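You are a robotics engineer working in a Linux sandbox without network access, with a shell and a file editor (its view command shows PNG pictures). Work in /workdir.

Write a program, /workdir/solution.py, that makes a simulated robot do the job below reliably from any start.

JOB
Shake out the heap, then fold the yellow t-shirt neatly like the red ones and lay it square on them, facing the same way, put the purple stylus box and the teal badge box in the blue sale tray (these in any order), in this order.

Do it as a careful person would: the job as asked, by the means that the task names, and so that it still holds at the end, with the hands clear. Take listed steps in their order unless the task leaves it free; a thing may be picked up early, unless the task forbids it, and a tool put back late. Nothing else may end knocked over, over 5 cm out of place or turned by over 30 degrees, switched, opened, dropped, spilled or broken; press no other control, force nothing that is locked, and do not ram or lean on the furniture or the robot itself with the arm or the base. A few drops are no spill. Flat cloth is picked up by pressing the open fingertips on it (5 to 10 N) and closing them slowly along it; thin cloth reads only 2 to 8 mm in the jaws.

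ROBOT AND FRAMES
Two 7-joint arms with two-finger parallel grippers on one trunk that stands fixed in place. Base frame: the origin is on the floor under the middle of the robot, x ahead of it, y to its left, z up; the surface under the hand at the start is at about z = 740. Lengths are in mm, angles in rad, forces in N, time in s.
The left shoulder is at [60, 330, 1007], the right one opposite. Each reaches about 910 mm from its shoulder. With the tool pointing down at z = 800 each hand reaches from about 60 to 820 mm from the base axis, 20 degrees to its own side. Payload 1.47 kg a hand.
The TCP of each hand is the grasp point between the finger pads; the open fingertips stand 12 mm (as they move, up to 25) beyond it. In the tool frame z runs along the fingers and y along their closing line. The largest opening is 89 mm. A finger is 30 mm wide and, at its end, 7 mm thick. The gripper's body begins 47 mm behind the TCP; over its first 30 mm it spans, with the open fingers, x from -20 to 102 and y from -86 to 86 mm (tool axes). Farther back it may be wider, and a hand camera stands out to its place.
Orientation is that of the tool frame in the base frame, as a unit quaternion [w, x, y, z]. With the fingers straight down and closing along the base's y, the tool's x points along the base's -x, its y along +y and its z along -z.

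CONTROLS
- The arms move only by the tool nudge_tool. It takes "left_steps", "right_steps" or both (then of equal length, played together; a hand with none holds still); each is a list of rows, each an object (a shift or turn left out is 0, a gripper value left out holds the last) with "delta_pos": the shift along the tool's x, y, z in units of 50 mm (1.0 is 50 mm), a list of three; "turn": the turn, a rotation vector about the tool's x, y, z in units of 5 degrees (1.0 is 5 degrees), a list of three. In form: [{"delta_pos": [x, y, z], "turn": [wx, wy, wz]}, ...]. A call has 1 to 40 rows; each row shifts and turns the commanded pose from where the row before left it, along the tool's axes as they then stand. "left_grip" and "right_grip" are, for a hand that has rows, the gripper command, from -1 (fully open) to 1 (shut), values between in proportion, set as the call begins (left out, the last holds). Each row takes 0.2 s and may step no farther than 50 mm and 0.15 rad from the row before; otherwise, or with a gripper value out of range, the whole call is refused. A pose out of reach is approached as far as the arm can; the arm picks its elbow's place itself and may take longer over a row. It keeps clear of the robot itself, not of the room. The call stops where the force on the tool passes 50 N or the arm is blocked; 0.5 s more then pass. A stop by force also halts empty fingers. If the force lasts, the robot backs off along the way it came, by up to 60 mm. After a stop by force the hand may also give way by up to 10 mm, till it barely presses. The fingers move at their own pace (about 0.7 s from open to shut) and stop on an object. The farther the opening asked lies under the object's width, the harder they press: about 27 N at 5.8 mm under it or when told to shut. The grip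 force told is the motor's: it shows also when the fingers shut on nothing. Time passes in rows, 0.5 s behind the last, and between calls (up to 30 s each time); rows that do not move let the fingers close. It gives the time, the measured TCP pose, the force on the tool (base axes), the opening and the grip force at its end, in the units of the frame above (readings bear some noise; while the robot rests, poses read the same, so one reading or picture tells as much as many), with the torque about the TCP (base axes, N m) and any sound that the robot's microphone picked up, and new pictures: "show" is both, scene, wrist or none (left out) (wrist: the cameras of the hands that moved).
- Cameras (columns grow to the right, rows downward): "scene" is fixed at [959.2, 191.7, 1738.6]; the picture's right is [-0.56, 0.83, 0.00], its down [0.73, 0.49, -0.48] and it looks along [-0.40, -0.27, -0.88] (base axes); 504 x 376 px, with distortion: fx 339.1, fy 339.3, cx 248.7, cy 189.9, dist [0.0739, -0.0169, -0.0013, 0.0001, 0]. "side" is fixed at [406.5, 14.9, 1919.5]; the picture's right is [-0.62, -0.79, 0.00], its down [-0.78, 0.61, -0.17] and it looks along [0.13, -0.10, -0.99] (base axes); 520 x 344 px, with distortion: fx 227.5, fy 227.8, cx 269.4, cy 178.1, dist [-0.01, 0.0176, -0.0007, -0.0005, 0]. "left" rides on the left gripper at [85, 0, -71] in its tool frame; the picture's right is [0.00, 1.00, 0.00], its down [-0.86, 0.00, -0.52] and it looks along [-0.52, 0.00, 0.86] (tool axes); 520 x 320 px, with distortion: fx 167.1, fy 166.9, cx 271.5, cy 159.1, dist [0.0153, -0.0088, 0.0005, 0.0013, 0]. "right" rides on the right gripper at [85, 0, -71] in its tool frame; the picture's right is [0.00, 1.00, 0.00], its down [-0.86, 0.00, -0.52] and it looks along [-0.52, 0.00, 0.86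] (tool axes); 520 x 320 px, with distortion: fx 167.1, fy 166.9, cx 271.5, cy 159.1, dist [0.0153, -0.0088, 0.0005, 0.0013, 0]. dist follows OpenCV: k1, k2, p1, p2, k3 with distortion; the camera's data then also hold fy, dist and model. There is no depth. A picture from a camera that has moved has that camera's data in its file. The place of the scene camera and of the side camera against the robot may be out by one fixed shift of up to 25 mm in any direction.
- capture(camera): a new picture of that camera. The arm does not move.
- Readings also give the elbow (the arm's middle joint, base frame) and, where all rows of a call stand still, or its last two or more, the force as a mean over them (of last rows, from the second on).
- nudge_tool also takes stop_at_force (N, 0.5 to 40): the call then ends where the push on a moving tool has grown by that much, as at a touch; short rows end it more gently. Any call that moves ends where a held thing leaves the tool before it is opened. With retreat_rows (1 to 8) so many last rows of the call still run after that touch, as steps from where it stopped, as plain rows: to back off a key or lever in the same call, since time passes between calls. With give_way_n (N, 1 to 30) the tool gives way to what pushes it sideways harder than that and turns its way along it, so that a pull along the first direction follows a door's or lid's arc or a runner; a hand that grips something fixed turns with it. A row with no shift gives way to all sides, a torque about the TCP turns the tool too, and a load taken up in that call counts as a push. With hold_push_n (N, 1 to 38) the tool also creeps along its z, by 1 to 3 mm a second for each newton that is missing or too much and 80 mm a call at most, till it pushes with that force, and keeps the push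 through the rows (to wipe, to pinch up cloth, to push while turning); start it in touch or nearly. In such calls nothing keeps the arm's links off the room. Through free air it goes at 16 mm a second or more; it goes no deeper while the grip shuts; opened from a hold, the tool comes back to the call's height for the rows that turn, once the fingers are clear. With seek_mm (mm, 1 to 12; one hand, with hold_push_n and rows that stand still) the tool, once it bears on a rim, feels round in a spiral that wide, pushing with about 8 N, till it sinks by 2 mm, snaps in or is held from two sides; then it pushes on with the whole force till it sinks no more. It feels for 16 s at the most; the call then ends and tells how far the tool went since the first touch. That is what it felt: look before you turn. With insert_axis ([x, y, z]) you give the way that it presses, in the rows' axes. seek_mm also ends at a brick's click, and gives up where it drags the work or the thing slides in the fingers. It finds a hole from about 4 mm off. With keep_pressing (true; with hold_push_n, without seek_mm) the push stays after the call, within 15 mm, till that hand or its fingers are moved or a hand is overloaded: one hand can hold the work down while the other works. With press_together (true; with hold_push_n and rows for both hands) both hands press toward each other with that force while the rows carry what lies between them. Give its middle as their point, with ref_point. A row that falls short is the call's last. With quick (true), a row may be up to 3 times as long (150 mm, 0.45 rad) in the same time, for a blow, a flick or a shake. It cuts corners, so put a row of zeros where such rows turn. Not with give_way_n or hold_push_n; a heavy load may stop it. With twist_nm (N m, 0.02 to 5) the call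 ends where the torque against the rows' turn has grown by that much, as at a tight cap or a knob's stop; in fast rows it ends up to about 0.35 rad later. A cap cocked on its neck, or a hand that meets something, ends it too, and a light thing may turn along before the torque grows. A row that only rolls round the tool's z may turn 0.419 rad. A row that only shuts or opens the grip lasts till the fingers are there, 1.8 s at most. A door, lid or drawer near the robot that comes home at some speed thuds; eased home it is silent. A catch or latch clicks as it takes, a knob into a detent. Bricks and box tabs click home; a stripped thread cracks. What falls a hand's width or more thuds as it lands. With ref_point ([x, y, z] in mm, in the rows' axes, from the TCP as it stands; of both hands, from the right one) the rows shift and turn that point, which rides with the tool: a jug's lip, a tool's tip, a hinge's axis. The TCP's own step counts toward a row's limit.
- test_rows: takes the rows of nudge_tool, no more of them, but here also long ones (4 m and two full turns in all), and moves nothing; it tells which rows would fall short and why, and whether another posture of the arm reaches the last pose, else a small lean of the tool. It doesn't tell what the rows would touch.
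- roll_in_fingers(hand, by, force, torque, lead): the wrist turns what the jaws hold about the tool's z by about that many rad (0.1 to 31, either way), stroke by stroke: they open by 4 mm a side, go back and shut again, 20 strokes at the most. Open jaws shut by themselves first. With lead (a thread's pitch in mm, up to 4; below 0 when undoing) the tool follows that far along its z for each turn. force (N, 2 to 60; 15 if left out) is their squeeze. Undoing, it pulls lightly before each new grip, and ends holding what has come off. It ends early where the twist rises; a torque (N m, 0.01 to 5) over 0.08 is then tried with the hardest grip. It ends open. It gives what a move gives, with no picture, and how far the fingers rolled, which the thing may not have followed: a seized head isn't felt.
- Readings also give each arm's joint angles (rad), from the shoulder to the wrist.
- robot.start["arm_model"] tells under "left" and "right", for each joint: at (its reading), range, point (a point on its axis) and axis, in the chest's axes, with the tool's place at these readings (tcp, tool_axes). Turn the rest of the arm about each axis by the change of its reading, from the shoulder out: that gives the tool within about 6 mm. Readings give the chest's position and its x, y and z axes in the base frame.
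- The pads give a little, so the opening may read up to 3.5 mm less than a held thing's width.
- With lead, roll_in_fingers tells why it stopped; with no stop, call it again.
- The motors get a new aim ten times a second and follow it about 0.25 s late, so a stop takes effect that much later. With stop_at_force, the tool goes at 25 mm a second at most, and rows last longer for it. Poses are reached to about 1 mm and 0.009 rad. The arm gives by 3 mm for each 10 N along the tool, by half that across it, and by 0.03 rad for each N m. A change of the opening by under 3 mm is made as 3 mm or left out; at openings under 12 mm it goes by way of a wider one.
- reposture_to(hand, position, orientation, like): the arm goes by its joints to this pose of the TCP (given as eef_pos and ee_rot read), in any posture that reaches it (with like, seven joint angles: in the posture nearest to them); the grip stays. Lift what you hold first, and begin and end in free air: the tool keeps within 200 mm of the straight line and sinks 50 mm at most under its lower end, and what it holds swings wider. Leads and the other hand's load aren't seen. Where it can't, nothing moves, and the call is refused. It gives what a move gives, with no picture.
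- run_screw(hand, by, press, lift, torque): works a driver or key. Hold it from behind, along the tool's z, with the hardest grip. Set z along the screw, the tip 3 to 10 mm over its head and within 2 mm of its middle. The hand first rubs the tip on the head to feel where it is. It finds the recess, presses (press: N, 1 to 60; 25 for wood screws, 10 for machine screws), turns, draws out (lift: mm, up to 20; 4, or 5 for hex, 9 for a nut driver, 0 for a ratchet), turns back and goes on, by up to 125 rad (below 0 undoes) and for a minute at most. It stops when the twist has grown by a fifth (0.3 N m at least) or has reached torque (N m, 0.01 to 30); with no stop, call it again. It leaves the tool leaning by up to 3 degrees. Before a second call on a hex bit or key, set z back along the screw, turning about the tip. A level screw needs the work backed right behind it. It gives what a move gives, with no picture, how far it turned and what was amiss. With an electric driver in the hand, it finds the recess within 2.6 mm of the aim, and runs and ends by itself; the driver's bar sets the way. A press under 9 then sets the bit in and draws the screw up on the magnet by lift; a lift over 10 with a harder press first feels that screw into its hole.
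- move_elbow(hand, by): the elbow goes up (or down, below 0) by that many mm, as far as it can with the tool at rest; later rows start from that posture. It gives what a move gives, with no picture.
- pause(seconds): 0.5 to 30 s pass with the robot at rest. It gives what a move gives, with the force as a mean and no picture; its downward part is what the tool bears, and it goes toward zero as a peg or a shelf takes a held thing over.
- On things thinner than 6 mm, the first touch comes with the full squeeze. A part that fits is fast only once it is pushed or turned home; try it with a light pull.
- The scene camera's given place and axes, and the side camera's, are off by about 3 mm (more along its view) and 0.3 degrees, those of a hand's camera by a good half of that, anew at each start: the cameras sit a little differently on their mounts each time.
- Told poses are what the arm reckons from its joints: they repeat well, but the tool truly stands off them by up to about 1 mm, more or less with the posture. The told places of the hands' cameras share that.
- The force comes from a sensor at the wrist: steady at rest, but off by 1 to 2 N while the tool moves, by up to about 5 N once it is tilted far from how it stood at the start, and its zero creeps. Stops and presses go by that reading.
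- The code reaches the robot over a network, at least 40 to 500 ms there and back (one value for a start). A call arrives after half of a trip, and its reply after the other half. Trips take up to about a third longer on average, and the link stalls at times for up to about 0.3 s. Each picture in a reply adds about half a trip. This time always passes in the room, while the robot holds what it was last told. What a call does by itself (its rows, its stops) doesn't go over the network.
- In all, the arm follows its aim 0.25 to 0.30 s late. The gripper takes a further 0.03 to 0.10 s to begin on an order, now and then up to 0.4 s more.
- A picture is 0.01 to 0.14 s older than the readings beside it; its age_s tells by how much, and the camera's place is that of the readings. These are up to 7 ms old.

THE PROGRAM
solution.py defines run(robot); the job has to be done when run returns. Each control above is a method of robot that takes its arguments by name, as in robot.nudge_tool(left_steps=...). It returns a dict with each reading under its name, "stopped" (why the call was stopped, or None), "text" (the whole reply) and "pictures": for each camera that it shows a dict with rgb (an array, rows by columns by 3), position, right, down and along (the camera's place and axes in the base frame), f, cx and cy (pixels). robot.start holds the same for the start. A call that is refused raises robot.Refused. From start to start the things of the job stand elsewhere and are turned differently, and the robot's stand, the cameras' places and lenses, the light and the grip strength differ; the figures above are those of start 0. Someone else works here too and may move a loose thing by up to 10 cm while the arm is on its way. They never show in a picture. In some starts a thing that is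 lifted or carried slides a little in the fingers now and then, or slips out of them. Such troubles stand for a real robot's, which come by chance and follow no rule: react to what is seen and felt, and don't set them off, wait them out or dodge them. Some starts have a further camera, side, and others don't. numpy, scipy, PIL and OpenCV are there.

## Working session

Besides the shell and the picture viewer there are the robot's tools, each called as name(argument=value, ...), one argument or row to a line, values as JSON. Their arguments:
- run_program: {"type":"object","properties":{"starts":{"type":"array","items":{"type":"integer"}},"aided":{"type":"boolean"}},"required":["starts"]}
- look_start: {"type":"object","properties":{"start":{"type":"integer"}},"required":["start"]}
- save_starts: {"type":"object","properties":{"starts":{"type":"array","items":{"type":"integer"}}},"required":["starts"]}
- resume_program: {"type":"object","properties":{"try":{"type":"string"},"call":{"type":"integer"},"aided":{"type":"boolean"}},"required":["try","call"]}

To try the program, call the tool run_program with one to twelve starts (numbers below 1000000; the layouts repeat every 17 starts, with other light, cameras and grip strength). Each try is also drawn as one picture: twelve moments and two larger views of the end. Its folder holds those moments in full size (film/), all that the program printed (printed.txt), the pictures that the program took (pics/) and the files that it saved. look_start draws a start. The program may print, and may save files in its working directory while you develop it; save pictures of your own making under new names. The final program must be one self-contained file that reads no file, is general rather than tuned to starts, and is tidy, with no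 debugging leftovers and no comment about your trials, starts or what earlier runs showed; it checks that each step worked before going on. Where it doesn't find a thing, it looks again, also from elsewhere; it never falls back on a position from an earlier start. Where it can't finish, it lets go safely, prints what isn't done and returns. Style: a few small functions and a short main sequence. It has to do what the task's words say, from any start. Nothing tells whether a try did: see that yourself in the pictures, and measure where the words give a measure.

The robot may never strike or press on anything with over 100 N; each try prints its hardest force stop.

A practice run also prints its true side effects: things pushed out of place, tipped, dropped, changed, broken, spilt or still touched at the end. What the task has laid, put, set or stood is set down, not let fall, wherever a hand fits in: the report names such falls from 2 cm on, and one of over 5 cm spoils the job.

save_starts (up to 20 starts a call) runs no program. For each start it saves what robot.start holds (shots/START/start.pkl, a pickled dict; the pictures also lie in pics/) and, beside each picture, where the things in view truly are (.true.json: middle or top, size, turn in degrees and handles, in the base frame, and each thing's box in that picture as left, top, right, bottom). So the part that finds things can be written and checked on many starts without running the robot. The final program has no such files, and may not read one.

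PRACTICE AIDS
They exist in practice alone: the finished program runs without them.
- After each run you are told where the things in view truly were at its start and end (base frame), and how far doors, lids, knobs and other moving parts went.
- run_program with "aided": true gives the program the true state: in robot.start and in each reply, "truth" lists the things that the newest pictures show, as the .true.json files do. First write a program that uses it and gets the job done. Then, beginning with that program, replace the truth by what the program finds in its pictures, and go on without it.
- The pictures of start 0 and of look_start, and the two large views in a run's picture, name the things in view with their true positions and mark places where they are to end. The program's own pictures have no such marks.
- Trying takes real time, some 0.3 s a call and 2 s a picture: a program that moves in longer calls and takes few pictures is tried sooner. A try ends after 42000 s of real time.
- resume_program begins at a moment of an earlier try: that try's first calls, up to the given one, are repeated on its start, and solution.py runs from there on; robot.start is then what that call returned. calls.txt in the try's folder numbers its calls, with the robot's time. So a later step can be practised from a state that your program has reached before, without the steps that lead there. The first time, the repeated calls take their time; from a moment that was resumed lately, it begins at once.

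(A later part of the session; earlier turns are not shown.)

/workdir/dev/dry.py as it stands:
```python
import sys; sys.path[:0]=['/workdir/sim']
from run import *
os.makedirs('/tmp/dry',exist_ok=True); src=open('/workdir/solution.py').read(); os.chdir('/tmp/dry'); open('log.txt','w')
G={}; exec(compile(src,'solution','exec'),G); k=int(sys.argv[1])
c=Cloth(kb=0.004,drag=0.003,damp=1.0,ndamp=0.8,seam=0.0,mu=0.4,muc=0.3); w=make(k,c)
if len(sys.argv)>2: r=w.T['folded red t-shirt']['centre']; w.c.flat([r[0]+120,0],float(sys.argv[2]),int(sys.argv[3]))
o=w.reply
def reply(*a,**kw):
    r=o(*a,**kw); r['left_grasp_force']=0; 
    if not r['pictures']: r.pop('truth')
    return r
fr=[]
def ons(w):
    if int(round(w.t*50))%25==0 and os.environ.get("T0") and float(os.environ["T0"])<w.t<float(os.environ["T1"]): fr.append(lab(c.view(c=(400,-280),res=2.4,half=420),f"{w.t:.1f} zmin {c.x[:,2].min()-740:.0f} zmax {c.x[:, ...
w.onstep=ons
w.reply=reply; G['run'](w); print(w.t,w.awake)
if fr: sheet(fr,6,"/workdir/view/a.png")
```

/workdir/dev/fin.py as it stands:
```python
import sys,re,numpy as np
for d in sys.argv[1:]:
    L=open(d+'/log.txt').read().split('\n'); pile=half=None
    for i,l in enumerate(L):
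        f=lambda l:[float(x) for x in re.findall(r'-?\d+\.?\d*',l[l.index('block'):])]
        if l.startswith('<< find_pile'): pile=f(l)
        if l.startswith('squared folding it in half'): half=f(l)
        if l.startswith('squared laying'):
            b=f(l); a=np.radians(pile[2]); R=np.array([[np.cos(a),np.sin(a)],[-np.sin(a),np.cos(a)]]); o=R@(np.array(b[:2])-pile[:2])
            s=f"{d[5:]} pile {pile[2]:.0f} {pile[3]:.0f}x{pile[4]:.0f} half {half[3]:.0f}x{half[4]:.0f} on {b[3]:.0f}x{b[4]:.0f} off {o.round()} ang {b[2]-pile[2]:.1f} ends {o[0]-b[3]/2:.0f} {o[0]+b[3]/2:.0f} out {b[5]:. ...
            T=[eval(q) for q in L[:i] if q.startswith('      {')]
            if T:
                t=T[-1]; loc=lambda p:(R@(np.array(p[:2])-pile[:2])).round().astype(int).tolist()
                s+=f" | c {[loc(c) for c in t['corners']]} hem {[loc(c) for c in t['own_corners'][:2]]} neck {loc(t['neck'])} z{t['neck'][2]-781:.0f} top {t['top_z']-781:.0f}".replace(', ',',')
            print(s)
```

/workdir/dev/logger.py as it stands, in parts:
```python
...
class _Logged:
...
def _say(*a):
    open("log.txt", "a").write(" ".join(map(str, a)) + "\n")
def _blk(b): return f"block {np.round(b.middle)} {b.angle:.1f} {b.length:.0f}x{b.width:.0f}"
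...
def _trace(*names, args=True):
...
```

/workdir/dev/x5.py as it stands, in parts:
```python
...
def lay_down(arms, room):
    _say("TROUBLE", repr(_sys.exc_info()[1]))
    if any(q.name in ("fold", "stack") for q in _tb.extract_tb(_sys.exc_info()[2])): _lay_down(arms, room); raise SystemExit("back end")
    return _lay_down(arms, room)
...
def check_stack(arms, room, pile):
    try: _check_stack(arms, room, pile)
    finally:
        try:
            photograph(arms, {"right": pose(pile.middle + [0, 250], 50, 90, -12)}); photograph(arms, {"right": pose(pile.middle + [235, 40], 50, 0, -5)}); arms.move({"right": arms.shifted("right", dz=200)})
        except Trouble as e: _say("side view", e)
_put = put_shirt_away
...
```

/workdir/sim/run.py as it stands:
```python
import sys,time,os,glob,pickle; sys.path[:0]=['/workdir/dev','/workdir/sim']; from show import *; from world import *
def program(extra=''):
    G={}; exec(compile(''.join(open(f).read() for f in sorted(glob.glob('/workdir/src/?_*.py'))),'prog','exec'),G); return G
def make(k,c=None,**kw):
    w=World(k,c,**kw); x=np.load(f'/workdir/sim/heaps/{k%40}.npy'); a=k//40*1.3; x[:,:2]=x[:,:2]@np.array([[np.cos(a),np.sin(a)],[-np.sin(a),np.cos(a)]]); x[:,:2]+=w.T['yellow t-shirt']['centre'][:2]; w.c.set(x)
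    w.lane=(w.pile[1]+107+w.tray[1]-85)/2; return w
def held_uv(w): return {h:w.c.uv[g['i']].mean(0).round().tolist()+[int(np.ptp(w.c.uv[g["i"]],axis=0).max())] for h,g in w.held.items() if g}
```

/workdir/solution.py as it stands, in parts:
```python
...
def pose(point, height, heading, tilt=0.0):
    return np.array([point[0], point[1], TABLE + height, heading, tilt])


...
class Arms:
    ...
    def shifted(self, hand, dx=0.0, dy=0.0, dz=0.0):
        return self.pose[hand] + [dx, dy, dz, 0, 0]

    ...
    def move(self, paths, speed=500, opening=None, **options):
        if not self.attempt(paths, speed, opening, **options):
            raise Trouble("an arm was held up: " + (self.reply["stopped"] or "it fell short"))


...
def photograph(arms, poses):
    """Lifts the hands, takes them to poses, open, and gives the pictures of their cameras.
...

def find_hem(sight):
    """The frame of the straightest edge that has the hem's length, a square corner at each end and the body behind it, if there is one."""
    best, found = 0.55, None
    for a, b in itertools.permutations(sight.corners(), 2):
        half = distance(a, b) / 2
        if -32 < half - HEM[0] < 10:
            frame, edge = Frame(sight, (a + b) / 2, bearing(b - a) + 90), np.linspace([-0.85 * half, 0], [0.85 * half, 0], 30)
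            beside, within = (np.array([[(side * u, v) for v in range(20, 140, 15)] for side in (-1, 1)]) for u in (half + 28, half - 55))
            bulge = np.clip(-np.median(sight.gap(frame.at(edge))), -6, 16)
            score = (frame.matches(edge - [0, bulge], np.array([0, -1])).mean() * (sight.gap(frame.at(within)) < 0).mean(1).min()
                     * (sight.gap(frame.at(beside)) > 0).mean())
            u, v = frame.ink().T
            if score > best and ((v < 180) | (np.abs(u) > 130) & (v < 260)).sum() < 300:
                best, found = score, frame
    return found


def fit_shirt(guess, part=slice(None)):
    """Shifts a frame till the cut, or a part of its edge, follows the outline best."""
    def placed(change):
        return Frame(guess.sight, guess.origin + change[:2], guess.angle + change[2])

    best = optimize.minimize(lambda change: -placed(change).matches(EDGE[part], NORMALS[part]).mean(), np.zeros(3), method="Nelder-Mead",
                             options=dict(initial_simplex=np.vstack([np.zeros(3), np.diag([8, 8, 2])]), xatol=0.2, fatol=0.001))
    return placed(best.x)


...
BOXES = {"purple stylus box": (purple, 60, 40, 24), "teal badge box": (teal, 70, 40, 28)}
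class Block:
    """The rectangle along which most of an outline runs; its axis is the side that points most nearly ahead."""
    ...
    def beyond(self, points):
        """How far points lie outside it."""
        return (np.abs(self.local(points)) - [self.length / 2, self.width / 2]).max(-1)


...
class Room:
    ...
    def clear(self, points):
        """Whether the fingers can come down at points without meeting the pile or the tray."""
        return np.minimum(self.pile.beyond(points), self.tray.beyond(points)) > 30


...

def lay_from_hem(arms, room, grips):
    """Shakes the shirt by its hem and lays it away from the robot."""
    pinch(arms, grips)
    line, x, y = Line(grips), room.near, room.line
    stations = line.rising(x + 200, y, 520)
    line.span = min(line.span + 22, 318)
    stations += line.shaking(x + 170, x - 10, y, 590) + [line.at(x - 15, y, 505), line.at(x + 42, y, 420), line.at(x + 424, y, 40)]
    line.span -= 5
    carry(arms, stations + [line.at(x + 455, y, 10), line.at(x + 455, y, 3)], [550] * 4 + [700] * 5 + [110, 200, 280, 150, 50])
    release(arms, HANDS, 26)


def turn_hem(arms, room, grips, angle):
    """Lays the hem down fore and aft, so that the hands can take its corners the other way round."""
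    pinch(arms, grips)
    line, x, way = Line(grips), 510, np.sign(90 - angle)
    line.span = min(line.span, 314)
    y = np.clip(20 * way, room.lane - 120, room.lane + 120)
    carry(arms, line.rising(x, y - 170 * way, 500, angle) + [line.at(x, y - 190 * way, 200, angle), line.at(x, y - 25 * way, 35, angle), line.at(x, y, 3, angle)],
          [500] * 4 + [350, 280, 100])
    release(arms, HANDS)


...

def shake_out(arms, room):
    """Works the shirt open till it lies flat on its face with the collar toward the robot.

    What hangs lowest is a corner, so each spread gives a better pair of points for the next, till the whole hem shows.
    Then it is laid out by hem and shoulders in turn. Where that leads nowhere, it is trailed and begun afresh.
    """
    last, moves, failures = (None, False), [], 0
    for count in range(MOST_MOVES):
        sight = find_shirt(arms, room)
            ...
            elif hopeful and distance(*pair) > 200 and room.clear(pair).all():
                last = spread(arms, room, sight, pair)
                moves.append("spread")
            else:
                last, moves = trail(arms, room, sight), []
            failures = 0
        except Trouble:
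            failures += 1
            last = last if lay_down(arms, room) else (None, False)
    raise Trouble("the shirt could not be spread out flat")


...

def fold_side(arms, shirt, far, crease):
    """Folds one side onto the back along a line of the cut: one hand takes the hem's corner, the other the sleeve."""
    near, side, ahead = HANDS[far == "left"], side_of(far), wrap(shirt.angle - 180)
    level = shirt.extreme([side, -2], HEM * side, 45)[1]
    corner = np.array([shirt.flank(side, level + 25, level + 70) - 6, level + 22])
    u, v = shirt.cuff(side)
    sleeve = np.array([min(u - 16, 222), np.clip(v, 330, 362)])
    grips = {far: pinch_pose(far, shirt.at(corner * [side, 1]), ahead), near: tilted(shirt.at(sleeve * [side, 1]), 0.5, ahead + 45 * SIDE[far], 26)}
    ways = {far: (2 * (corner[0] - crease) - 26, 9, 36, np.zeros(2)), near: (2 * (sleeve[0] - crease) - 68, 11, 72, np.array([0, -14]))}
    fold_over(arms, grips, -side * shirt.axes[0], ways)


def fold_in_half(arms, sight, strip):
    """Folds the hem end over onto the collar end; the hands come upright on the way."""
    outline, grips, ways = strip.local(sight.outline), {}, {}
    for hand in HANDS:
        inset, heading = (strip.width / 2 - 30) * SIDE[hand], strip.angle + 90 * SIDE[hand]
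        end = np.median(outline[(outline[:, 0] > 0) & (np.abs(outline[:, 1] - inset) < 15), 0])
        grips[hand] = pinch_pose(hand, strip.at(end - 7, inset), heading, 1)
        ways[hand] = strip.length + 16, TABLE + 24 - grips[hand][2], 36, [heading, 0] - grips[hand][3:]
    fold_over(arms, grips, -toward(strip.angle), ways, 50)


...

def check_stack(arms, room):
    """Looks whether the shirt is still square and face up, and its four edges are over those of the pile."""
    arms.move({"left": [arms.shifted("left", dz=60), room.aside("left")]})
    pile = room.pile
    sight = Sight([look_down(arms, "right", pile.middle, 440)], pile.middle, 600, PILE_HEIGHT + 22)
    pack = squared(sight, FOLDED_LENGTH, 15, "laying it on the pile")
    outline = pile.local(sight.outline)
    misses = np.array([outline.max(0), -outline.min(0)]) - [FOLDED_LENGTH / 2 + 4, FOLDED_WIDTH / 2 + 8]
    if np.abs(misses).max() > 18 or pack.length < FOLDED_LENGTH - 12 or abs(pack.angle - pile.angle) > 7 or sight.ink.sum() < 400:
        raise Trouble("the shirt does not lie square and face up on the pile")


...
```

```bash
cd /workdir; for d in runs/019*; do echo "== $d $(cat $d/printed.txt | head -3)"; grep -E '^(room|reach|!!|<< find_box None|<< find_shirt|<< find_pile|Traceback)' $d/log.txt | tr '\n' ';' | sed 's/<< //g' | cut -c1-420; echo; done; grep -B1 '^reach' runs/019_start38/log.txt | grep -v '{' | cut -c1-200; grep -E '^[0-9]+ ' runs/019_start38/log.txt | sed -n '10,14p' | cut -c1-260
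```

```text
== runs/019_start100 
find_pile block [ 417. -336.] -1.8 220x197;room 272.0 59.27852542663766 81.68926271331884;find_shirt sight [ 754. -349.] area 28 hidden 0 views 3 ink 0;reach True;reach True;reach True;reach True;

== runs/019_start103 
find_pile block [ 401. -365.] 1.0 218x197;room 259.85858590529926 29.852577990762143 30.15826960184964;find_shirt sight [ 753. -401.] area 29 hidden 0 views 3 ink 0;reach True;reach True;reach True;reach True;

== runs/019_start105 
find_pile block [ 363. -538.] -4.0 218x193;room 222.13424799033217 -18.176972208549557 -120.47476746121836;find_shirt sight [ 663. -539.] area 25 hidden 0 views 3 ink 0;reach True;reach True;reach True;reach True;

== runs/019_start107 
find_pile block [ 400. -370.] -2.0 219x196;room 259.00062377074073 25.436586959383078 44.42805569640265;find_shirt sight [ 706. -348.] area 26 hidden 0 views 3 ink 0;reach True;reach True;reach True;reach True;!! pick_box Trouble('the teal badge box is not in the hand');

== runs/019_start108 
find_pile block [ 445. -418.] 1.4 216x194;room 272.0 0.0 -20.96154951839742;find_shirt sight [ 792. -454.] area 30 hidden 0 views 3 ink 149;reach True;reach True;reach True;reach True;

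== runs/019_start109 
find_pile block [ 463. -394.] 4.0 218x199;room 282.6011028540697 0.5343831478464836 22.42923112073035;find_shirt sight [ 780. -362.] area 30 hidden 0 views 3 ink 90;reach True;reach True;reach True;reach True;

== runs/019_start112 
find_pile block [ 405. -369.] -0.7 217x196;room 264.6822011967771 26.294851831471988 29.2582839256051;find_shirt sight [ 702. -375.] area 20 hidden 0 views 3 ink 0;reach True;reach True;reach True;reach True;

== runs/019_start114 
find_pile block [ 410. -413.] 2.6 217x195;room 269.15727489512875 0.0 -15.505926906937418;find_shirt sight [ 726. -388.] area 28 hidden 0 views 3 ink 0;reach True;reach True;reach True;reach True;

== runs/019_start115 
find_pile block [ 457. -322.] 4.8 214x197;room 278.059940008799 72.84777060710599 84.59194098604925;find_shirt sight [ 787. -326.] area 29 hidden 0 views 3 ink 122;reach True;reach True;reach True;reach True;

== runs/019_start116 
find_pile block [ 454. -326.] 4.0 217x196;room 273.2175925305868 68.8004515480215 80.24017078793352;find_shirt sight [ 779. -326.] area 29 hidden 0 views 3 ink 96;reach True;reach True;reach True;reach True;

== runs/019_start38 
find_pile block [ 346. -507.] 1.9 221x197;room 203.47983903753473 -15.608592474843533 -103.89068892439528;find_shirt sight [ 676. -563.] area 29 hidden 0 views 3 ink 0;reach True;reach True;reach True;reach True;!! pick_box Trouble('a finger met something beside the purple stylus box');

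== runs/019_start42 
find_pile block [ 451. -447.] 2.7 216x193;room 272.0 0.0 -20.47905928350778;find_shirt sight [ 754. -394.] area 29 hidden 0 views 3 ink 0;reach True;reach True;reach True;reach True;

reach True
--
reach True
--
reach True
--
reach True
10 07:37 put_shirt_away r7 t=25.8 real=8 L[303,58,788] F[0,0,0] w35.8 R[303,-88,789] F[0,0,0] w35.5
11 07:37 put_shirt_away r2 t=27.1 real=4 L[183,59,789] F[0,0,0] w35.8 R[183,-88,789] F[0,0,0] w35.5
12 07:37 put_shirt_away r1 t=28.1 real=3 L[158,59,789] F[0,0,0] w35.8 R[158,-88,788] F[0,0,0] w35.5
13 07:37 put_shirt_away r1 t=29.3 real=4 L[138,59,788] F[0,0,0] w35.8 R[138,-88,788] F[0,0,0] w35.5
14 07:38 clear_hands<put_shirt_away r6 t=32.2 real=8 L[137,57,985] F[0,0,0] w60.2
```

```bash
cd /workdir; grep -B12 -A14 '^!! pick_box' runs/019_start38/log.txt | grep -v '{' | cut -c1-200; echo; grep -B12 -A14 '^!! pick_box' runs/019_start107/log.txt | grep -v '{' | cut -c1-200
```

```text
19 07:38 photograph<look_down r4 t=44.2 real=5 L[391,419,1054] F[0,0,0] w89.0
<< find_box ([520,281] 273)
<< locate_box ([520,281] 273)
>> pick_box  purple stylus box [520,281] 273 block [643. 279.] -0.1 148x160
20 07:38 photograph<pick_box r5 t=46.6 real=7 L[519,280,875] F[0,0,0] w89.0
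<< find_box ([518,279] 273)
21 07:38 pick_box<sell_box r2 t=48.3 real=7 L[518,280,814] F[0,0,0] w89.0
22 07:39 touch_down<pick_box r7 t=50.5 real=7 L[518,279,784] F[0,0,1] w89.0 STOP stopped in row 7 (left hand): the force on the tool changed by as much as was asked; the commanded pose now li
!! pick_box Trouble('a finger met something beside the purple stylus box')
>> put_aside  block [643. 279.] -0.1 148x160
23 07:39 put_aside<sell_box r5 t=52.4 real=7 L[517,280,895] F[0,0,0] w89.0
24 07:39 photograph<look_down r4 t=53.9 real=5 L[533,401,1080] F[0,0,0] w89.0
<< find_tray block [642. 279.] -1.2 147x161
25 07:39 photograph<look_down r4 t=55.6 real=5 L[393,422,1053] F[0,0,0] w89.0
<< find_box ([484,328] 270)
<< locate_box ([484,328] 270)
>> pick_box  purple stylus box [484,328] 270 block [642. 279.] -1.2 147x161
26 07:39 photograph<pick_box r7 t=59.2 real=10 L[484,329,875] F[0,0,0] w89.0
<< find_box ([482,325] 270)

<< find_box ([406,485] 195)
<< locate_box ([406,485] 195)
>> pick_box  teal badge box [406,485] 195 block [669. 439.] 6.0 145x155
30 07:39 photograph<pick_box r4 t=66.1 real=6 L[406,484,877] F[0,0,0] w89.0
<< find_box ([404,486] 192)
31 07:39 pick_box<sell_box r2 t=67.8 real=5 L[403,484,814] F[0,0,0] w67.5
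32 07:39 touch_down<pick_box r7 t=69.9 real=7 L[404,484,779] F[0,0,0] w67.5
33 07:39 pick_box<sell_box r6 t=72.1 real=10 L[404,484,829] F[0,0,0] w38.7
!! pick_box Trouble('the teal badge box is not in the hand')
>> put_aside  block [669. 439.] 6.0 145x155
34 07:39 put_aside<sell_box r4 t=73.8 real=6 L[404,484,896] F[0,0,0] w50.9
35 07:39 photograph<look_down r4 t=76.1 real=8 L[533,400,1080] F[0,0,0] w89.0
<< find_tray block [670. 439.] 5.9 145x155
36 07:40 photograph<look_down r4 t=78.6 real=9 L[393,418,1054] F[0,0,0] w89.0
<< find_box ([401,477] 213)
<< locate_box ([401,477] 213)
>> pick_box  teal badge box [401,477] 213 block [670. 439.] 5.9 145x155
37 07:40 photograph<pick_box r4 t=80.7 real=9 L[401,476,876] F[0,0,0] w89.0
<< find_box ([398,476] 213)
```

```bash
cd /workdir; cat > dev/x9.py <<'E'

_trace("trail", "spread", "lay_from_hem", "turn_hem", "lay_down", "fold_side", "fold_in_half", "stack", "check_stack", "pinch")
_trace("find_shirt", "find_hem", "find_pile", "find_tray", "shake_out", "fit_shirt", args=False)
BOXES.clear()
_squared = squared
def squared(sight, length, leeway, step):
    block = Block(sight.outline); _say("squared", step, _blk(block), "out", round(block.beyond(sight.outline).max()))
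    return _squared(sight, length, leeway, step)
_lay_down = lay_down
def lay_down(arms, room):
    _say("TROUBLE", repr(_sys.exc_info()[1]))
    if any(q.name in ("fold", "stack", "check_stack") for q in _tb.extract_tb(_sys.exc_info()[2])): raise SystemExit("back end")
    return _lay_down(arms, room)
_find_shirt = find_shirt; _count = [0]
def find_shirt(arms, room):
    _count[0] += 1
    if _count[0] > 13: raise SystemExit("moves")
    return _find_shirt(arms, room)
_run = run
def run(robot):
    try: _run(_Logged(robot))
    except SystemExit as e: _say("EXIT", e)
    except Exception: _say(_tb.format_exc())
_check_stack = check_stack
def check_stack(arms, room):
    pile = room.pile
    try: _check_stack(arms, room)
    finally:
        try:
            photograph(arms, {"right": pose(pile.middle + [0, 250], 50, 90, -12)}); photograph(arms, {"right": pose(pile.middle + [235, 40], 50, 0, -5)}); arms.move({"right": arms.shifted("right", dz=200)})
        except Trouble as e: _say("side view", e)
E
cat src/?_*.py dev/logger.py dev/x9.py > solution.py; export OMP_NUM_THREADS=1 OPENBLAS_NUM_THREADS=1; time python3 dev/dry.py 4 2>&1 | tail -5; grep -vE '^([0-9]+ |      \{)' /tmp/dry/log.txt | cut -c1-170 | grep -vE 'pinch|find_hem' | tail -40
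```

```text
272.14000000004256 168.08000000001218
<< find_pile block [ 342. -504.] 0.0 226x200
<< find_tray block [638. 279.] 0.0 146x154
<< find_shirt sight [ 699. -566.] area 48 hidden 0 views 3 ink 1145
>> trail  
<< trail ([437,117] False)
<< find_shirt sight [496. -54.] area 81 hidden 0 views 2 ink 1790
>> spread   ([481,-283] [439,171])
<< spread ([277,-333] True)
<< find_shirt sight [364. -42.] area 97 hidden 0 views 2 ink 2072
>> spread   ([531,-101] [249,-313])
<< spread ([277,76] True)
<< find_shirt sight [ 429. -117.] area 153 hidden 0 views 2 ink 2145
>> lay_from_hem   {left:[552,89,740,0,0] right:[254,84,740,0,0]}
<< find_shirt sight [492.  11.] area 145 hidden 0 views 2 ink 0
>> spread   ([269,97] [689,-187])
<< spread ([277,138] True)
<< find_shirt sight [380. -84.] area 109 hidden 0 views 2 ink 0
>> spread   ([541,-169] [267,147])
<< spread ([277,-298] True)
<< find_shirt sight [ 385. -117.] area 112 hidden 0 views 2 ink 0
>> lay_from_hem   {left:[533,-295,746,-203,-26] right:[268,-315,740,5,0]}
<< find_shirt sight [483. -51.] area 127 hidden 0 views 2 ink 927
<< fit_shirt shirt [683. -20.] 181.2 score 0.26 flat False print True hem 321 cuffs [141. 347.] [236. 277.]
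>> turn_hem   {left:[652,110,740,94,0] right:[674,-172,740,94,0]} 0
<< find_shirt sight [479. -66.] area 106 hidden 0 views 2 ink 0
>> spread   ([671,9] [249,-163])
<< spread ([277,123] True)
<< find_shirt sight [ 359. -131.] area 103 hidden 0 views 2 ink 0
>> spread   ([523,-67] [243,127])
<< spread ([277,-270] True)
<< find_shirt sight [ 412. -122.] area 149 hidden 0 views 2 ink 2075
>> spread   ([653,-245] [219,-263])
<< spread ([277,113] True)
<< find_shirt sight [ 415. -135.] area 117 hidden 0 views 2 ink 182
>> spread   ([605,-51] [269,115])
<< spread ([277,-288] True)
<< find_shirt sight [ 391. -125.] area 144 hidden 0 views 2 ink 2159
>> spread   ([615,-83] [257,-313])
<< spread ([277,98] True)
EXIT moves
real	7m57.335s
user	6m21.453s
sys	0m0.928s
```

```bash
cd /workdir; grep -E 'find_hem|find_shirt|>> (spread|lay|turn)' /tmp/dry/log.txt | cut -c1-150
```

```text
7 07:43 find_shirt<find_shirt r3 t=17.1 real=0 L[400,367,1095] F[0,0,0] w89.0
<< find_shirt sight [ 699. -566.] area 48 hidden 0 views 3 ink 1145
<< find_shirt sight [496. -54.] area 81 hidden 0 views 2 ink 1790
>> spread   ([481,-283] [439,171])
<< find_shirt sight [364. -42.] area 97 hidden 0 views 2 ink 2072
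>> spread   ([531,-101] [249,-313])
<< find_shirt sight [ 429. -117.] area 153 hidden 0 views 2 ink 2145
<< find_hem shirt [405.  90.] -89.7 score 0.17 flat False print True hem 336 cuffs [172. 330.] [266. 281.]
>> lay_from_hem   {left:[552,89,740,0,0] right:[254,84,740,0,0]}
<< find_shirt sight [492.  11.] area 145 hidden 0 views 2 ink 0
>> spread   ([269,97] [689,-187])
<< find_shirt sight [380. -84.] area 109 hidden 0 views 2 ink 0
>> spread   ([541,-169] [267,147])
<< find_shirt sight [ 385. -117.] area 112 hidden 0 views 2 ink 0
<< find_hem shirt [ 397. -310.] 95.0 score 0.09 flat False print False hem 297 cuffs [145. 320.] [111. 312.]
>> lay_from_hem   {left:[533,-295,746,-203,-26] right:[268,-315,740,5,0]}
<< find_shirt sight [483. -51.] area 127 hidden 0 views 2 ink 927
<< find_hem shirt [667. -33.] 183.5 score 0.08 flat False print True hem 321 cuffs [166. 324.] [214. 270.]
>> turn_hem   {left:[652,110,740,94,0] right:[674,-172,740,94,0]} 0
<< find_shirt sight [479. -66.] area 106 hidden 0 views 2 ink 0
>> spread   ([671,9] [249,-163])
<< find_shirt sight [ 359. -131.] area 103 hidden 0 views 2 ink 0
>> spread   ([523,-67] [243,127])
<< find_shirt sight [ 412. -122.] area 149 hidden 0 views 2 ink 2075
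>> spread   ([653,-245] [219,-263])
<< find_shirt sight [ 415. -135.] area 117 hidden 0 views 2 ink 182
>> spread   ([605,-51] [269,115])
<< find_shirt sight [ 391. -125.] area 144 hidden 0 views 2 ink 2159
>> spread   ([615,-83] [257,-313])
```

run_program(
  starts=[37,38,46,50,42,35],
  aided=true,
)

```text
start 37: the program ran to its end; ended at 229 s after 76 calls; force stops 0; side effects: none; picture: runs/020_start37/film.png
truly, at the start (base frame, mm): yellow t-shirt middle [673.0, -539.0, 775.0], its own corners (two of the hem, then the upper outer ends) [[593.0, -546.0, 742.0], [665.0, -517.0, 741.0], [704.0, -634.0, 741.0], [603.0, -475.0, 743.0]], the middle of its top edge [773.0, -577.0, 742.0], 17% lying open; purple stylus box middle [510.0, 259.0, 761.0], turned -81.0 degrees; sale tray top [629.0, 272.0, 753.0], turned -84.0 degrees; teal badge box middle [394.0, 303.0, 763.0], turned 65.0 degrees; sale board middle [550.0, 264.0, 744.0], turned -84.0 degrees; blue sale tray middle [629.0, 272.0, 763.0], turned -84.0 degrees; folded red t-shirt middle [357.0, -535.0, 771.0], turned -94.0 degrees
truly, at the end (base frame, mm): yellow t-shirt middle [349.0, -541.0, 794.0], its own corners (two of the hem, then the upper outer ends) [[496.0, -477.0, 783.0], [456.0, -644.0, 775.0], [368.0, -556.0, 787.0], [403.0, -504.0, 801.0]], the middle of its top edge [470.0, -547.0, 789.0], 28% lying open; purple stylus box middle [510.0, 259.0, 761.0], turned -81.0 degrees; sale tray top [629.0, 272.0, 753.0], turned -84.0 degrees; teal badge box middle [394.0, 303.0, 763.0], turned 65.0 degrees; folded red t-shirt middle [357.0, -535.0, 771.0], turned -94.0 degrees; folded red t-shirt middle [366.0, -548.0, 750.0], turned -97.0 degrees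; sale board middle [550.0, 264.0, 744.0], turned -84.0 degrees; blue sale tray middle [629.0, 272.0, 763.0], turned -84.0 degrees; green shorts middle [614.0, 514.0, 773.0], its own corners (two of the hem, then the upper outer ends) [[604.0, 468.0, 741.0], [734.0, 477.0, 741.0], [733.0, 582.0, 746.0], [584.0, 607.0, 742.0]], the middle of its top edge [690.0, 534.0, 741.0], 18% lying open
truly, parts that move: furnace filter door turns from 0 (shut) to 95 (open) degrees: -0 at the start, -0 to -0 on the way, -0 at the end

start 38: the program ran to its end; ended at 281 s after 93 calls; force stops 1, the hardest at 50 N; side effects: none; picture: runs/020_start38/film.png
truly, at the start (base frame, mm): yellow t-shirt middle [675.0, -559.0, 775.0], its own corners (two of the hem, then the upper outer ends) [[595.0, -566.0, 742.0], [667.0, -537.0, 741.0], [706.0, -654.0, 741.0], [605.0, -495.0, 743.0]], the middle of its top edge [775.0, -597.0, 742.0], 17% lying open; purple stylus box middle [518.0, 279.0, 761.0], turned -88.0 degrees; sale tray top [638.0, 277.0, 753.0], turned -91.0 degrees; teal badge box middle [379.0, 303.0, 760.0], turned 151.0 degrees; sale board middle [558.0, 278.0, 744.0], turned -91.0 degrees; folded red t-shirt middle [341.0, -504.0, 771.0], turned -88.0 degrees; blue sale tray middle [638.0, 277.0, 763.0], turned -91.0 degrees; folded red t-shirt middle [350.0, -511.0, 750.0], turned -91.0 degrees
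truly, at the end (base frame, mm): yellow t-shirt middle [336.0, -508.0, 795.0], its own corners (two of the hem, then the upper outer ends) [[475.0, -438.0, 784.0], [468.0, -575.0, 784.0], [345.0, -588.0, 794.0], [364.0, -504.0, 793.0]], the middle of its top edge [454.0, -508.0, 795.0], 28% lying open; purple stylus box middle [518.0, 279.0, 761.0], turned -88.0 degrees; sale tray top [638.0, 277.0, 753.0], turned -91.0 degrees; teal badge box middle [379.0, 303.0, 760.0], turned 151.0 degrees; folded red t-shirt middle [341.0, -504.0, 771.0], turned -88.0 degrees; folded red t-shirt middle [350.0, -511.0, 750.0], turned -91.0 degrees; sale board middle [558.0, 278.0, 744.0], turned -91.0 degrees; green shorts middle [614.0, 514.0, 773.0], its own corners (two of the hem, then the upper outer ends) [[604.0, 468.0, 741.0], [734.0, 477.0, 741.0], [733.0, 582.0, 746.0], [584.0, 607.0, 742.0]], the middle of its top edge [690.0, 534.0, 741.0], 18% lying open; blue sale tray middle [638.0, 277.0, 763.0], turned -91.0 degrees
truly, parts that move: furnace filter door turns from 0 (shut) to 95 (open) degrees: -0 at the start, -0 to -0 on the way, -0 at the end

start 46: the program ran to its end; ended at 142 s after 51 calls; force stops 0; side effects: none; picture: runs/020_start46/film.png
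truly, at the start (base frame, mm): yellow t-shirt middle [729.0, -388.0, 775.0], its own corners (two of the hem, then the upper outer ends) [[657.0, -352.0, 742.0], [734.0, -366.0, 741.0], [705.0, -485.0, 741.0], [703.0, -297.0, 743.0]], the middle of its top edge [793.0, -473.0, 742.0], 17% lying open; purple stylus box middle [568.0, 374.0, 761.0], turned -92.0 degrees; sale tray top [687.0, 364.0, 753.0], turned -95.0 degrees; teal badge box middle [451.0, 381.0, 763.0], turned 163.0 degrees; green shorts middle [664.0, 614.0, 773.0], its own corners (two of the hem, then the upper outer ends) [[654.0, 568.0, 741.0], [784.0, 577.0, 741.0], [783.0, 682.0, 746.0], [634.0, 707.0, 742.0]], the middle of its top edge [740.0, 634.0, 741.0], 18% lying open
truly, at the end (base frame, mm): yellow t-shirt middle [403.0, -407.0, 793.0], its own corners (two of the hem, then the upper outer ends) [[533.0, -297.0, 789.0], [542.0, -471.0, 789.0], [398.0, -452.0, 796.0], [416.0, -392.0, 786.0]], the middle of its top edge [518.0, -417.0, 797.0], 30% lying open; purple stylus box middle [568.0, 374.0, 761.0], turned -92.0 degrees; sale tray top [687.0, 364.0, 753.0], turned -95.0 degrees; teal badge box middle [451.0, 381.0, 763.0], turned 163.0 degrees; folded red t-shirt middle [407.0, -409.0, 771.0], turned -87.0 degrees; folded red t-shirt middle [419.0, -415.0, 750.0], turned -89.0 degrees; sale board middle [607.0, 371.0, 744.0], turned -95.0 degrees; green shorts middle [664.0, 614.0, 773.0], its own corners (two of the hem, then the upper outer ends) [[654.0, 568.0, 741.0], [784.0, 577.0, 741.0], [783.0, 682.0, 746.0], [634.0, 707.0, 742.0]], the middle of its top edge [740.0, 634.0, 741.0], 18% lying open

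start 50: the program ran to its end; ended at 165 s after 51 calls; force stops 0; side effects: none; picture: runs/020_start50/film.png
truly, at the start (base frame, mm): yellow t-shirt middle [750.0, -332.0, 775.0], its own corners (two of the hem, then the upper outer ends) [[672.0, -350.0, 742.0], [740.0, -311.0, 741.0], [794.0, -422.0, 741.0], [672.0, -278.0, 743.0]], the middle of its top edge [854.0, -356.0, 742.0], 18% lying open; purple stylus box middle [552.0, 472.0, 761.0], turned -99.0 degrees; sale tray top [669.0, 448.0, 753.0], turned -102.0 degrees; teal badge box middle [475.0, 581.0, 762.0], turned 6.0 degrees; folded red t-shirt middle [402.0, -331.0, 771.0], turned -81.0 degrees; folded red t-shirt middle [416.0, -331.0, 750.0], turned -84.0 degrees; sale board middle [591.0, 464.0, 744.0], turned -102.0 degrees; blue sale tray middle [669.0, 448.0, 763.0], turned -102.0 degrees
truly, at the end (base frame, mm): yellow t-shirt middle [389.0, -332.0, 793.0], its own corners (two of the hem, then the upper outer ends) [[517.0, -246.0, 797.0], [542.0, -394.0, 783.0], [409.0, -378.0, 793.0], [383.0, -293.0, 798.0]], the middle of its top edge [490.0, -315.0, 789.0], 30% lying open; purple stylus box middle [552.0, 472.0, 761.0], turned -99.0 degrees; sale tray top [669.0, 448.0, 753.0], turned -102.0 degrees; teal badge box middle [475.0, 581.0, 762.0], turned 6.0 degrees; folded red t-shirt middle [402.0, -331.0, 771.0], turned -81.0 degrees; folded red t-shirt middle [416.0, -331.0, 750.0], turned -84.0 degrees; sale board middle [591.0, 464.0, 744.0], turned -102.0 degrees; blue sale tray middle [669.0, 448.0, 763.0], turned -102.0 degrees
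truly, parts that move: furnace filter door turns from 0 (shut) to 95 (open) degrees: -0 at the start, -0 to -0 on the way, -0 at the end

start 42: the program ran to its end; ended at 119 s after 40 calls; force stops 0; side effects: none; picture: runs/020_start42/film.png
truly, at the start (base frame, mm): yellow t-shirt middle [753.0, -395.0, 775.0], its own corners (two of the hem, then the upper outer ends) [[675.0, -373.0, 742.0], [753.0, -372.0, 741.0], [748.0, -495.0, 741.0], [709.0, -311.0, 743.0]], the middle of its top edge [832.0, -466.0, 742.0], 17% lying open; purple stylus box middle [600.0, 398.0, 761.0], turned -94.0 degrees; sale tray top [719.0, 384.0, 753.0], turned -97.0 degrees; teal badge box middle [460.0, 459.0, 759.0], turned -9.0 degrees; sale board middle [640.0, 393.0, 744.0], turned -97.0 degrees; blue sale tray middle [719.0, 384.0, 763.0], turned -97.0 degrees
truly, at the end (base frame, mm): yellow t-shirt middle [365.0, -10.0, 749.0], its own corners (two of the hem, then the upper outer ends) [[273.0, 28.0, 679.0], [268.0, -65.0, 683.0], [408.0, -57.0, 748.0], [369.0, -5.0, 748.0]], the middle of its top edge [279.0, -19.0, 730.0], 26% lying open; purple stylus box middle [600.0, 398.0, 761.0], turned -94.0 degrees; sale tray top [719.0, 384.0, 753.0], turned -97.0 degrees; teal badge box middle [460.0, 459.0, 759.0], turned -9.0 degrees

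start 35: the program ran to its end; ended at 327 s after 94 calls; force stops 0; side effects: none; picture: runs/020_start35/film.png
truly, at the start (base frame, mm): yellow t-shirt middle [751.0, -399.0, 775.0], its own corners (two of the hem, then the upper outer ends) [[671.0, -405.0, 742.0], [744.0, -377.0, 741.0], [780.0, -494.0, 741.0], [682.0, -334.0, 743.0]], the middle of its top edge [850.0, -439.0, 742.0], 17% lying open; purple stylus box middle [565.0, 405.0, 761.0], turned -87.0 degrees; sale tray top [685.0, 405.0, 753.0], turned -90.0 degrees; teal badge box middle [307.0, 415.0, 754.0], turned 68.0 degrees; folded red t-shirt middle [395.0, -360.0, 771.0], turned -88.0 degrees; folded red t-shirt middle [405.0, -367.0, 750.0], turned -91.0 degrees; sale board middle [605.0, 405.0, 744.0], turned -90.0 degrees
truly, at the end (base frame, mm): yellow t-shirt middle [397.0, -362.0, 795.0], its own corners (two of the hem, then the upper outer ends) [[536.0, -325.0, 798.0], [531.0, -439.0, 790.0], [398.0, -391.0, 787.0], [412.0, -322.0, 791.0]], the middle of its top edge [506.0, -356.0, 803.0], 27% lying open; purple stylus box middle [565.0, 405.0, 761.0], turned -87.0 degrees; sale tray top [685.0, 405.0, 753.0], turned -90.0 degrees; teal badge box middle [307.0, 415.0, 754.0], turned 68.0 degrees; folded red t-shirt middle [395.0, -360.0, 771.0], turned -88.0 degrees; folded red t-shirt middle [405.0, -367.0, 750.0], turned -91.0 degrees; sale board middle [605.0, 405.0, 744.0], turned -90.0 degrees
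truly, parts that move: furnace filter door turns from 0 (shut) to 95 (open) degrees: -0 at the start, -0 to -0 on the way, -0 at the end
```

```bash
cd /workdir; python3 dev/mv.py runs/020* | cut -c1-170; python3 dev/fin.py runs/020*
```

```text
== runs/020_start35
7 07:53  [755 -400] area 29 views 3 ink 0 | [671,-405] [744,-377] [780,-494] [682,-334] n[850,-439] 0.17
     >> trail
13 08:07  [550 58] area 52 ink 0 | [527,52] [513,-122] [587,-127] [492,197] n[602,70] 0.31
     >> spread ([585,-128] [487,272])
20 08:22  [395 31] area 68 ink 651 | [549,96] [391,-186] [339,-197] [373,206] n[493,33] 0.38
     >> spread ([545,98] [341,-200])
27 08:32  [460 51] area 46 ink 0 | [347,228] [581,82] [327,-162] [581,127] n[495,-92] 0.3
     >> spread ([583,136] [337,224])
34 08:45  [497 46] area 134 ink 0 | [226,195] [478,192] [699,82] [319,-137] n[592,-119] 0.76
     >> spread ([737,14] [311,-136])
41 08:54  [490 56] area 134 ink 0 | [675,-132] [684,203] [389,250] [340,-191] n[402,79] 0.74
     >> lay_from_hem {left:[680,187,740,-93,0] right:[666,-107,740,87,0]}
46 09:00  [499 37] area 162 ink 2063 | [733,-142] [722,200] [393,241] [400,-146] n[271,38] 0.9
     fit [727 39] 180.8 score 0.64 flat Y print Y hem 338 cuffs [213 354] [204 366]
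     >> turn_hem {left:[713,187,740,-89,0] right:[722,-111,741,-89,-4]} 180
51 09:05  [519 101] area 83 ink 0 | [684,-14] [355,-19] [315,102] [657,197] n[495,211] 0.47
     >> lay_from_hem {left:[663,-18,740,0,2] right:[374,-14,740,0,0]}
56 09:12  [517 32] area 160 ink 0 | [755,181] [722,-143] [358,-200] [377,216] n[285,59] 0.89
     fit [745 23] 174.9 score 0.64 flat - print - hem 327 cuffs [190 356] [262 357]
     >> spread ([375,224] [319,-114])
63 09:20  [518 31] area 158 ink 0 | [731,217] [749,-133] [408,-190] [334,207] n[290,23] 0.88
     >> lay_from_hem {left:[722,196,740,-86,0] right:[742,-100,744,88,20]}
68 09:26  [506 23] area 165 ink 0 | [729,198] [734,-137] [400,-181] [392,179] n[274,21] 0.91
     fit [736 28] 181.3 score 0.62 flat Y print - hem 334 cuffs [211 322] [215 354]
     fit [737 6] 178.6 score 0.42 flat - print - hem 275 cuffs [212 315] [109 367]
     squared folding its sides block [507 12] 3.3 459x188 out 10
     squared folding it in half block [350 -3] 4.6 241x196 out 17
     squared laying it on the pile block [407 -366] -0.7 227x202 out 15
== runs/020_start37
8 07:53  [663 -539] area 26 views 3 ink 0 | [593,-546] [665,-517] [704,-634] [603,-475] n[773,-577] 0.17
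     >> trail
14 08:03  [514 -105] area 53 ink 0 | [517,-114] [492,-291] [594,-259] [459,75] n[572,-93] 0.31
     >> spread ([493,-291] [451,109])
21 08:17  [439 -83] area 108 ink 2045 | [448,-90] [293,-343] [641,-191] [301,70] n[542,72] 0.6
     >> spread ([635,-199] [299,-347])
28 08:25  [462 -118] area 158 ink 0 | [539,-380] [297,-309] [289,67] [723,-76] n[508,99] 0.87
     >> spread ([725,-83] [275,63])
35 08:35  [434 -97] area 125 ink 0 | [625,-248] [601,87] [270,138] [307,-367] n[384,-98] 0.7
     >> lay_from_hem {left:[595,71,740,-86,0] right:[616,-229,740,94,0]}
40 08:45  [461 -25] area 163 ink 2104 | [687,-193] [690,146] [349,143] [345,-201] n[230,-24] 0.91
     fit [690 -23] 180.3 score 0.65 flat Y print Y hem 340 cuffs [205 308] [209 336]
     >> turn_hem {left:[681,128,740,90,0] right:[679,-174,740,90,0]} 0
45 08:50  [513 -119] area 89 ink 0 | [342,7] [671,11] [658,-222] [327,-181] n[527,-242] 0.49
     >> lay_from_hem {left:[360,-2,740,3,0] right:[653,14,740,3,0]}
50 08:55  [470 -28] area 167 ink 0 | [702,140] [704,-189] [318,-199] [320,214] n[239,-53] 0.93
     fit [700 -24] 183.1 score 0.69 flat - print - hem 336 cuffs [264 355] [201 386]
     fit [700 -42] 182.7 score 0.44 flat - print - hem 272 cuffs [267 361] [111 282]
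     squared folding its sides block [469 -52] 5.5 468x201 out 12
     squared folding it in half block [300 -67] 5.4 254x203 out 8
     squared laying it on the pile block [357 -541] -6.1 228x208 out 13
== runs/020_start38
      1 07:52 unwind r0 t=3.9 L[450,330,1050] F[0,0,0] w89.0 R[392,-247,1055] F[0,0,0] w89.0 ELBOW [51.1, -498.0, 1253.0]
8 07:53  [675 -563] area 29 views 3 ink 0 | [595,-566] [667,-537] [706,-654] [605,-495] n[775,-597] 0.17
     >> trail
14 08:05  [503 -75] area 55 ink 566 | [467,-98] [450,-223] [524,-247] [429,84] n[547,-100] 0.32
     >> spread ([526,-258] [434,128])
21 08:17  [349 -96] area 66 ink 286 | [482,-42] [335,-305] [278,-309] [319,82] n[450,-95] 0.37
     >> spread ([486,-30] [282,-316])
28 08:26  [352 -78] area 70 ink 0 | [291,62] [324,-250] [281,-279] [445,83] n[280,-2] 0.39
     >> trail
34 08:35  [504 -99] area 58 ink 0 | [582,-334] [445,-255] [534,-8] [470,-150] n[529,93] 0.34
     >> spread ([580,-338] [458,138])
41 08:47  [374 -74] area 89 ink 0 | [290,-354] [497,-208] [342,116] [530,-86] n[364,136] 0.5
     >> spread ([534,-98] [290,-358])
     !! pinch Trouble('an arm was held up: stopped in row 1 (right hand): the force on the tool passed its limit at 50 N (the readings are from after the s
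     !! spread Trouble('an arm was held up: stopped in row 1 (right hand): the force on the tool passed its limit at 50 N (the readings are from after the 
48 08:50  [370 -82] area 93 ink 0 | [284,-358] [497,-208] [342,116] [542,-86] n[365,135] 0.52
     >> spread ([542,-94] [288,-360])
55 08:57  [446 -112] area 160 ink 2063 | [287,-303] [501,-391] [716,-67] [284,84] n[495,100] 0.88
     >> spread ([722,-78] [264,84])
62 09:04  [428 -86] area 130 ink 0 | [591,94] [614,-250] [298,-351] [291,131] n[365,-74] 0.72
     >> lay_from_hem {left:[595,75,740,-88,0] right:[610,-229,740,92,0]}
67 09:10  [447 -10] area 170 ink 0 | [686,156] [669,-187] [328,-193] [336,182] n[212,2] 0.93
     fit [675 -21] 177.1 score 0.60 flat Y print - hem 344 cuffs [218 348] [221 320]
     fit [677 -42] 174.6 score 0.39 flat - print - hem 285 cuffs [220 355] [112 320]
     squared folding its sides block [449 -18] -2.6 466x206 out 9
     squared folding it in half block [287 -11] 0.0 250x206 out 14
     squared laying it on the pile block [346 -510] 0.9 229x206 out 14
== runs/020_start42
7 07:53  [755 -394] area 29 views 3 ink 0 | [675,-373] [753,-372] [748,-495] [709,-311] n[832,-466] 0.17
     >> trail
13 08:01  [558 -29] area 48 ink 0 | [487,34] [609,-195] [593,-255] [472,133] n[580,9] 0.29
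     >> spread ([604,-253] [496,209])
20 08:11  [468 19] area 110 ink 1278 | [599,202] [634,-128] [357,-264] [366,225] n[476,-20] 0.61
     >> lay_from_hem {left:[596,186,740,-83,0] right:[630,-104,740,97,0]}
25 08:18  [503 1] area 172 ink 0 | [742,163] [737,-176] [396,-249] [376,251] n[279,-4] 0.95
     fit [739 -5] 178.1 score 0.66 flat Y print - hem 334 cuffs [249 353] [252 332]
     fit [746 -26] 174.9 score 0.37 flat - print - hem 271 cuffs [248 362] [117 359]
     squared folding its sides block [514 -11] -0.8 478x200 out 14
     squared folding it in half block [371 -7] 3.0 194x211 out 19
     EXIT back end
== runs/020_start46
7 07:53  [724 -386] area 27 views 3 ink 0 | [657,-352] [734,-366] [705,-485] [703,-297] n[793,-473] 0.17
     >> trail
13 08:02  [556 -14] area 51 ink 0 | [499,-25] [617,-194] [549,-233] [511,154] n[633,-18] 0.3
     >> spread ([547,-234] [509,222])
20 08:14  [482 23] area 109 ink 1227 | [609,222] [658,-115] [355,-245] [397,188] n[498,-11] 0.62
     >> lay_from_hem {left:[602,202,740,-81,0] right:[646,-92,740,99,0]}
25 08:23  [512 1] area 164 ink 0 | [742,176] [742,-169] [393,-172] [386,196] n[280,-8] 0.93
     fit [741 2] 180.3 score 0.65 flat Y print - hem 338 cuffs [216 357] [207 303]
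     fit [742 -22] 178.2 score 0.41 flat - print - hem 266 cuffs [224 335] [95 283]
     squared folding its sides block [517 3] -1.5 460x202 out 10
     squared folding it in half block [358 9] -2.1 241x204 out 19
     squared laying it on the pile block [410 -405] 7.3 221x222 out 18
     !! check_stack Trouble('the shirt is not square after laying it on the pile')
     EXIT back end
== runs/020_start50
7 07:53  [750 -332] area 29 views 3 ink 0 | [672,-350] [740,-311] [794,-422] [672,-278] n[854,-356] 0.18
     >> trail
13 08:03  [570 91] area 49 ink 0 | [495,36] [651,-45] [666,-86] [476,252] n[570,119] 0.29
     >> spread ([673,-85] [495,299])
20 08:20  [450 114] area 108 ink 1398 | [552,333] [630,0] [340,-170] [349,298] n[474,73] 0.6
     >> lay_from_hem {left:[554,307,740,-77,0] right:[617,20,740,103,0]}
25 08:26  [508 51] area 163 ink 0 | [733,229] [728,-109] [379,-125] [393,208] n[280,42] 0.9
     fit [737 55] 180.6 score 0.61 flat Y print - hem 326 cuffs [204 326] [216 372]
     fit [741 33] 177.1 score 0.37 flat - print - hem 265 cuffs [200 316] [108 320]
     squared folding its sides block [511 45] 1.5 465x211 out 11
     squared folding it in half block [343 42] 1.5 252x210 out 13
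     squared laying it on the pile block [401 -330] 11.4 228x212 out 13
020_start35 pile 1 219x196 half 241x196 on 227x202 off [ 7. -3.] ang -1.7 ends -107 120 out 15 | c [[127,87],[-105,97],[-105,-101],[130,-78]] hem [[137,36],[130,-78]] neck [106,5] z22 top 41
020_start37 pile -4 218x194 half 254x203 on 228x208 off [-3. -4.] ang -2.2 ends -117 111 out 13 | c [[-107,99],[-123,-101],[101,-110],[132,69]] hem [[132,69],[103,-100]] neck [110,-2] z8 top 37
020_start38 pile 2 220x197 half 250x206 on 229x206 off [-0. -2.] ang -1.5 ends -115 114 out 14 | c [[125,84],[-112,98],[-115,-98],[110,-90]] hem [[132,65],[119,-72]] neck [108,-5] z14 top 37
020_start46 pile 3 217x195 half 241x204 on 221x222 off [0. 4.] ang 4.0 ends -110 111 out 18 | c [[127,113],[-105,101],[-111,-104],[119,-101]] hem [[129,105],[128,-69]] neck [107,-14] z16 top 34
020_start50 pile 9 217x194 half 252x210 on 228x212 off [-2.  3.] ang 2.4 ends -116 112 out 13 | c [[95,117],[-112,102],[-112,-102],[135,-79]] hem [[125,68],[127,-82]] neck [88,4] z8 top 32
```

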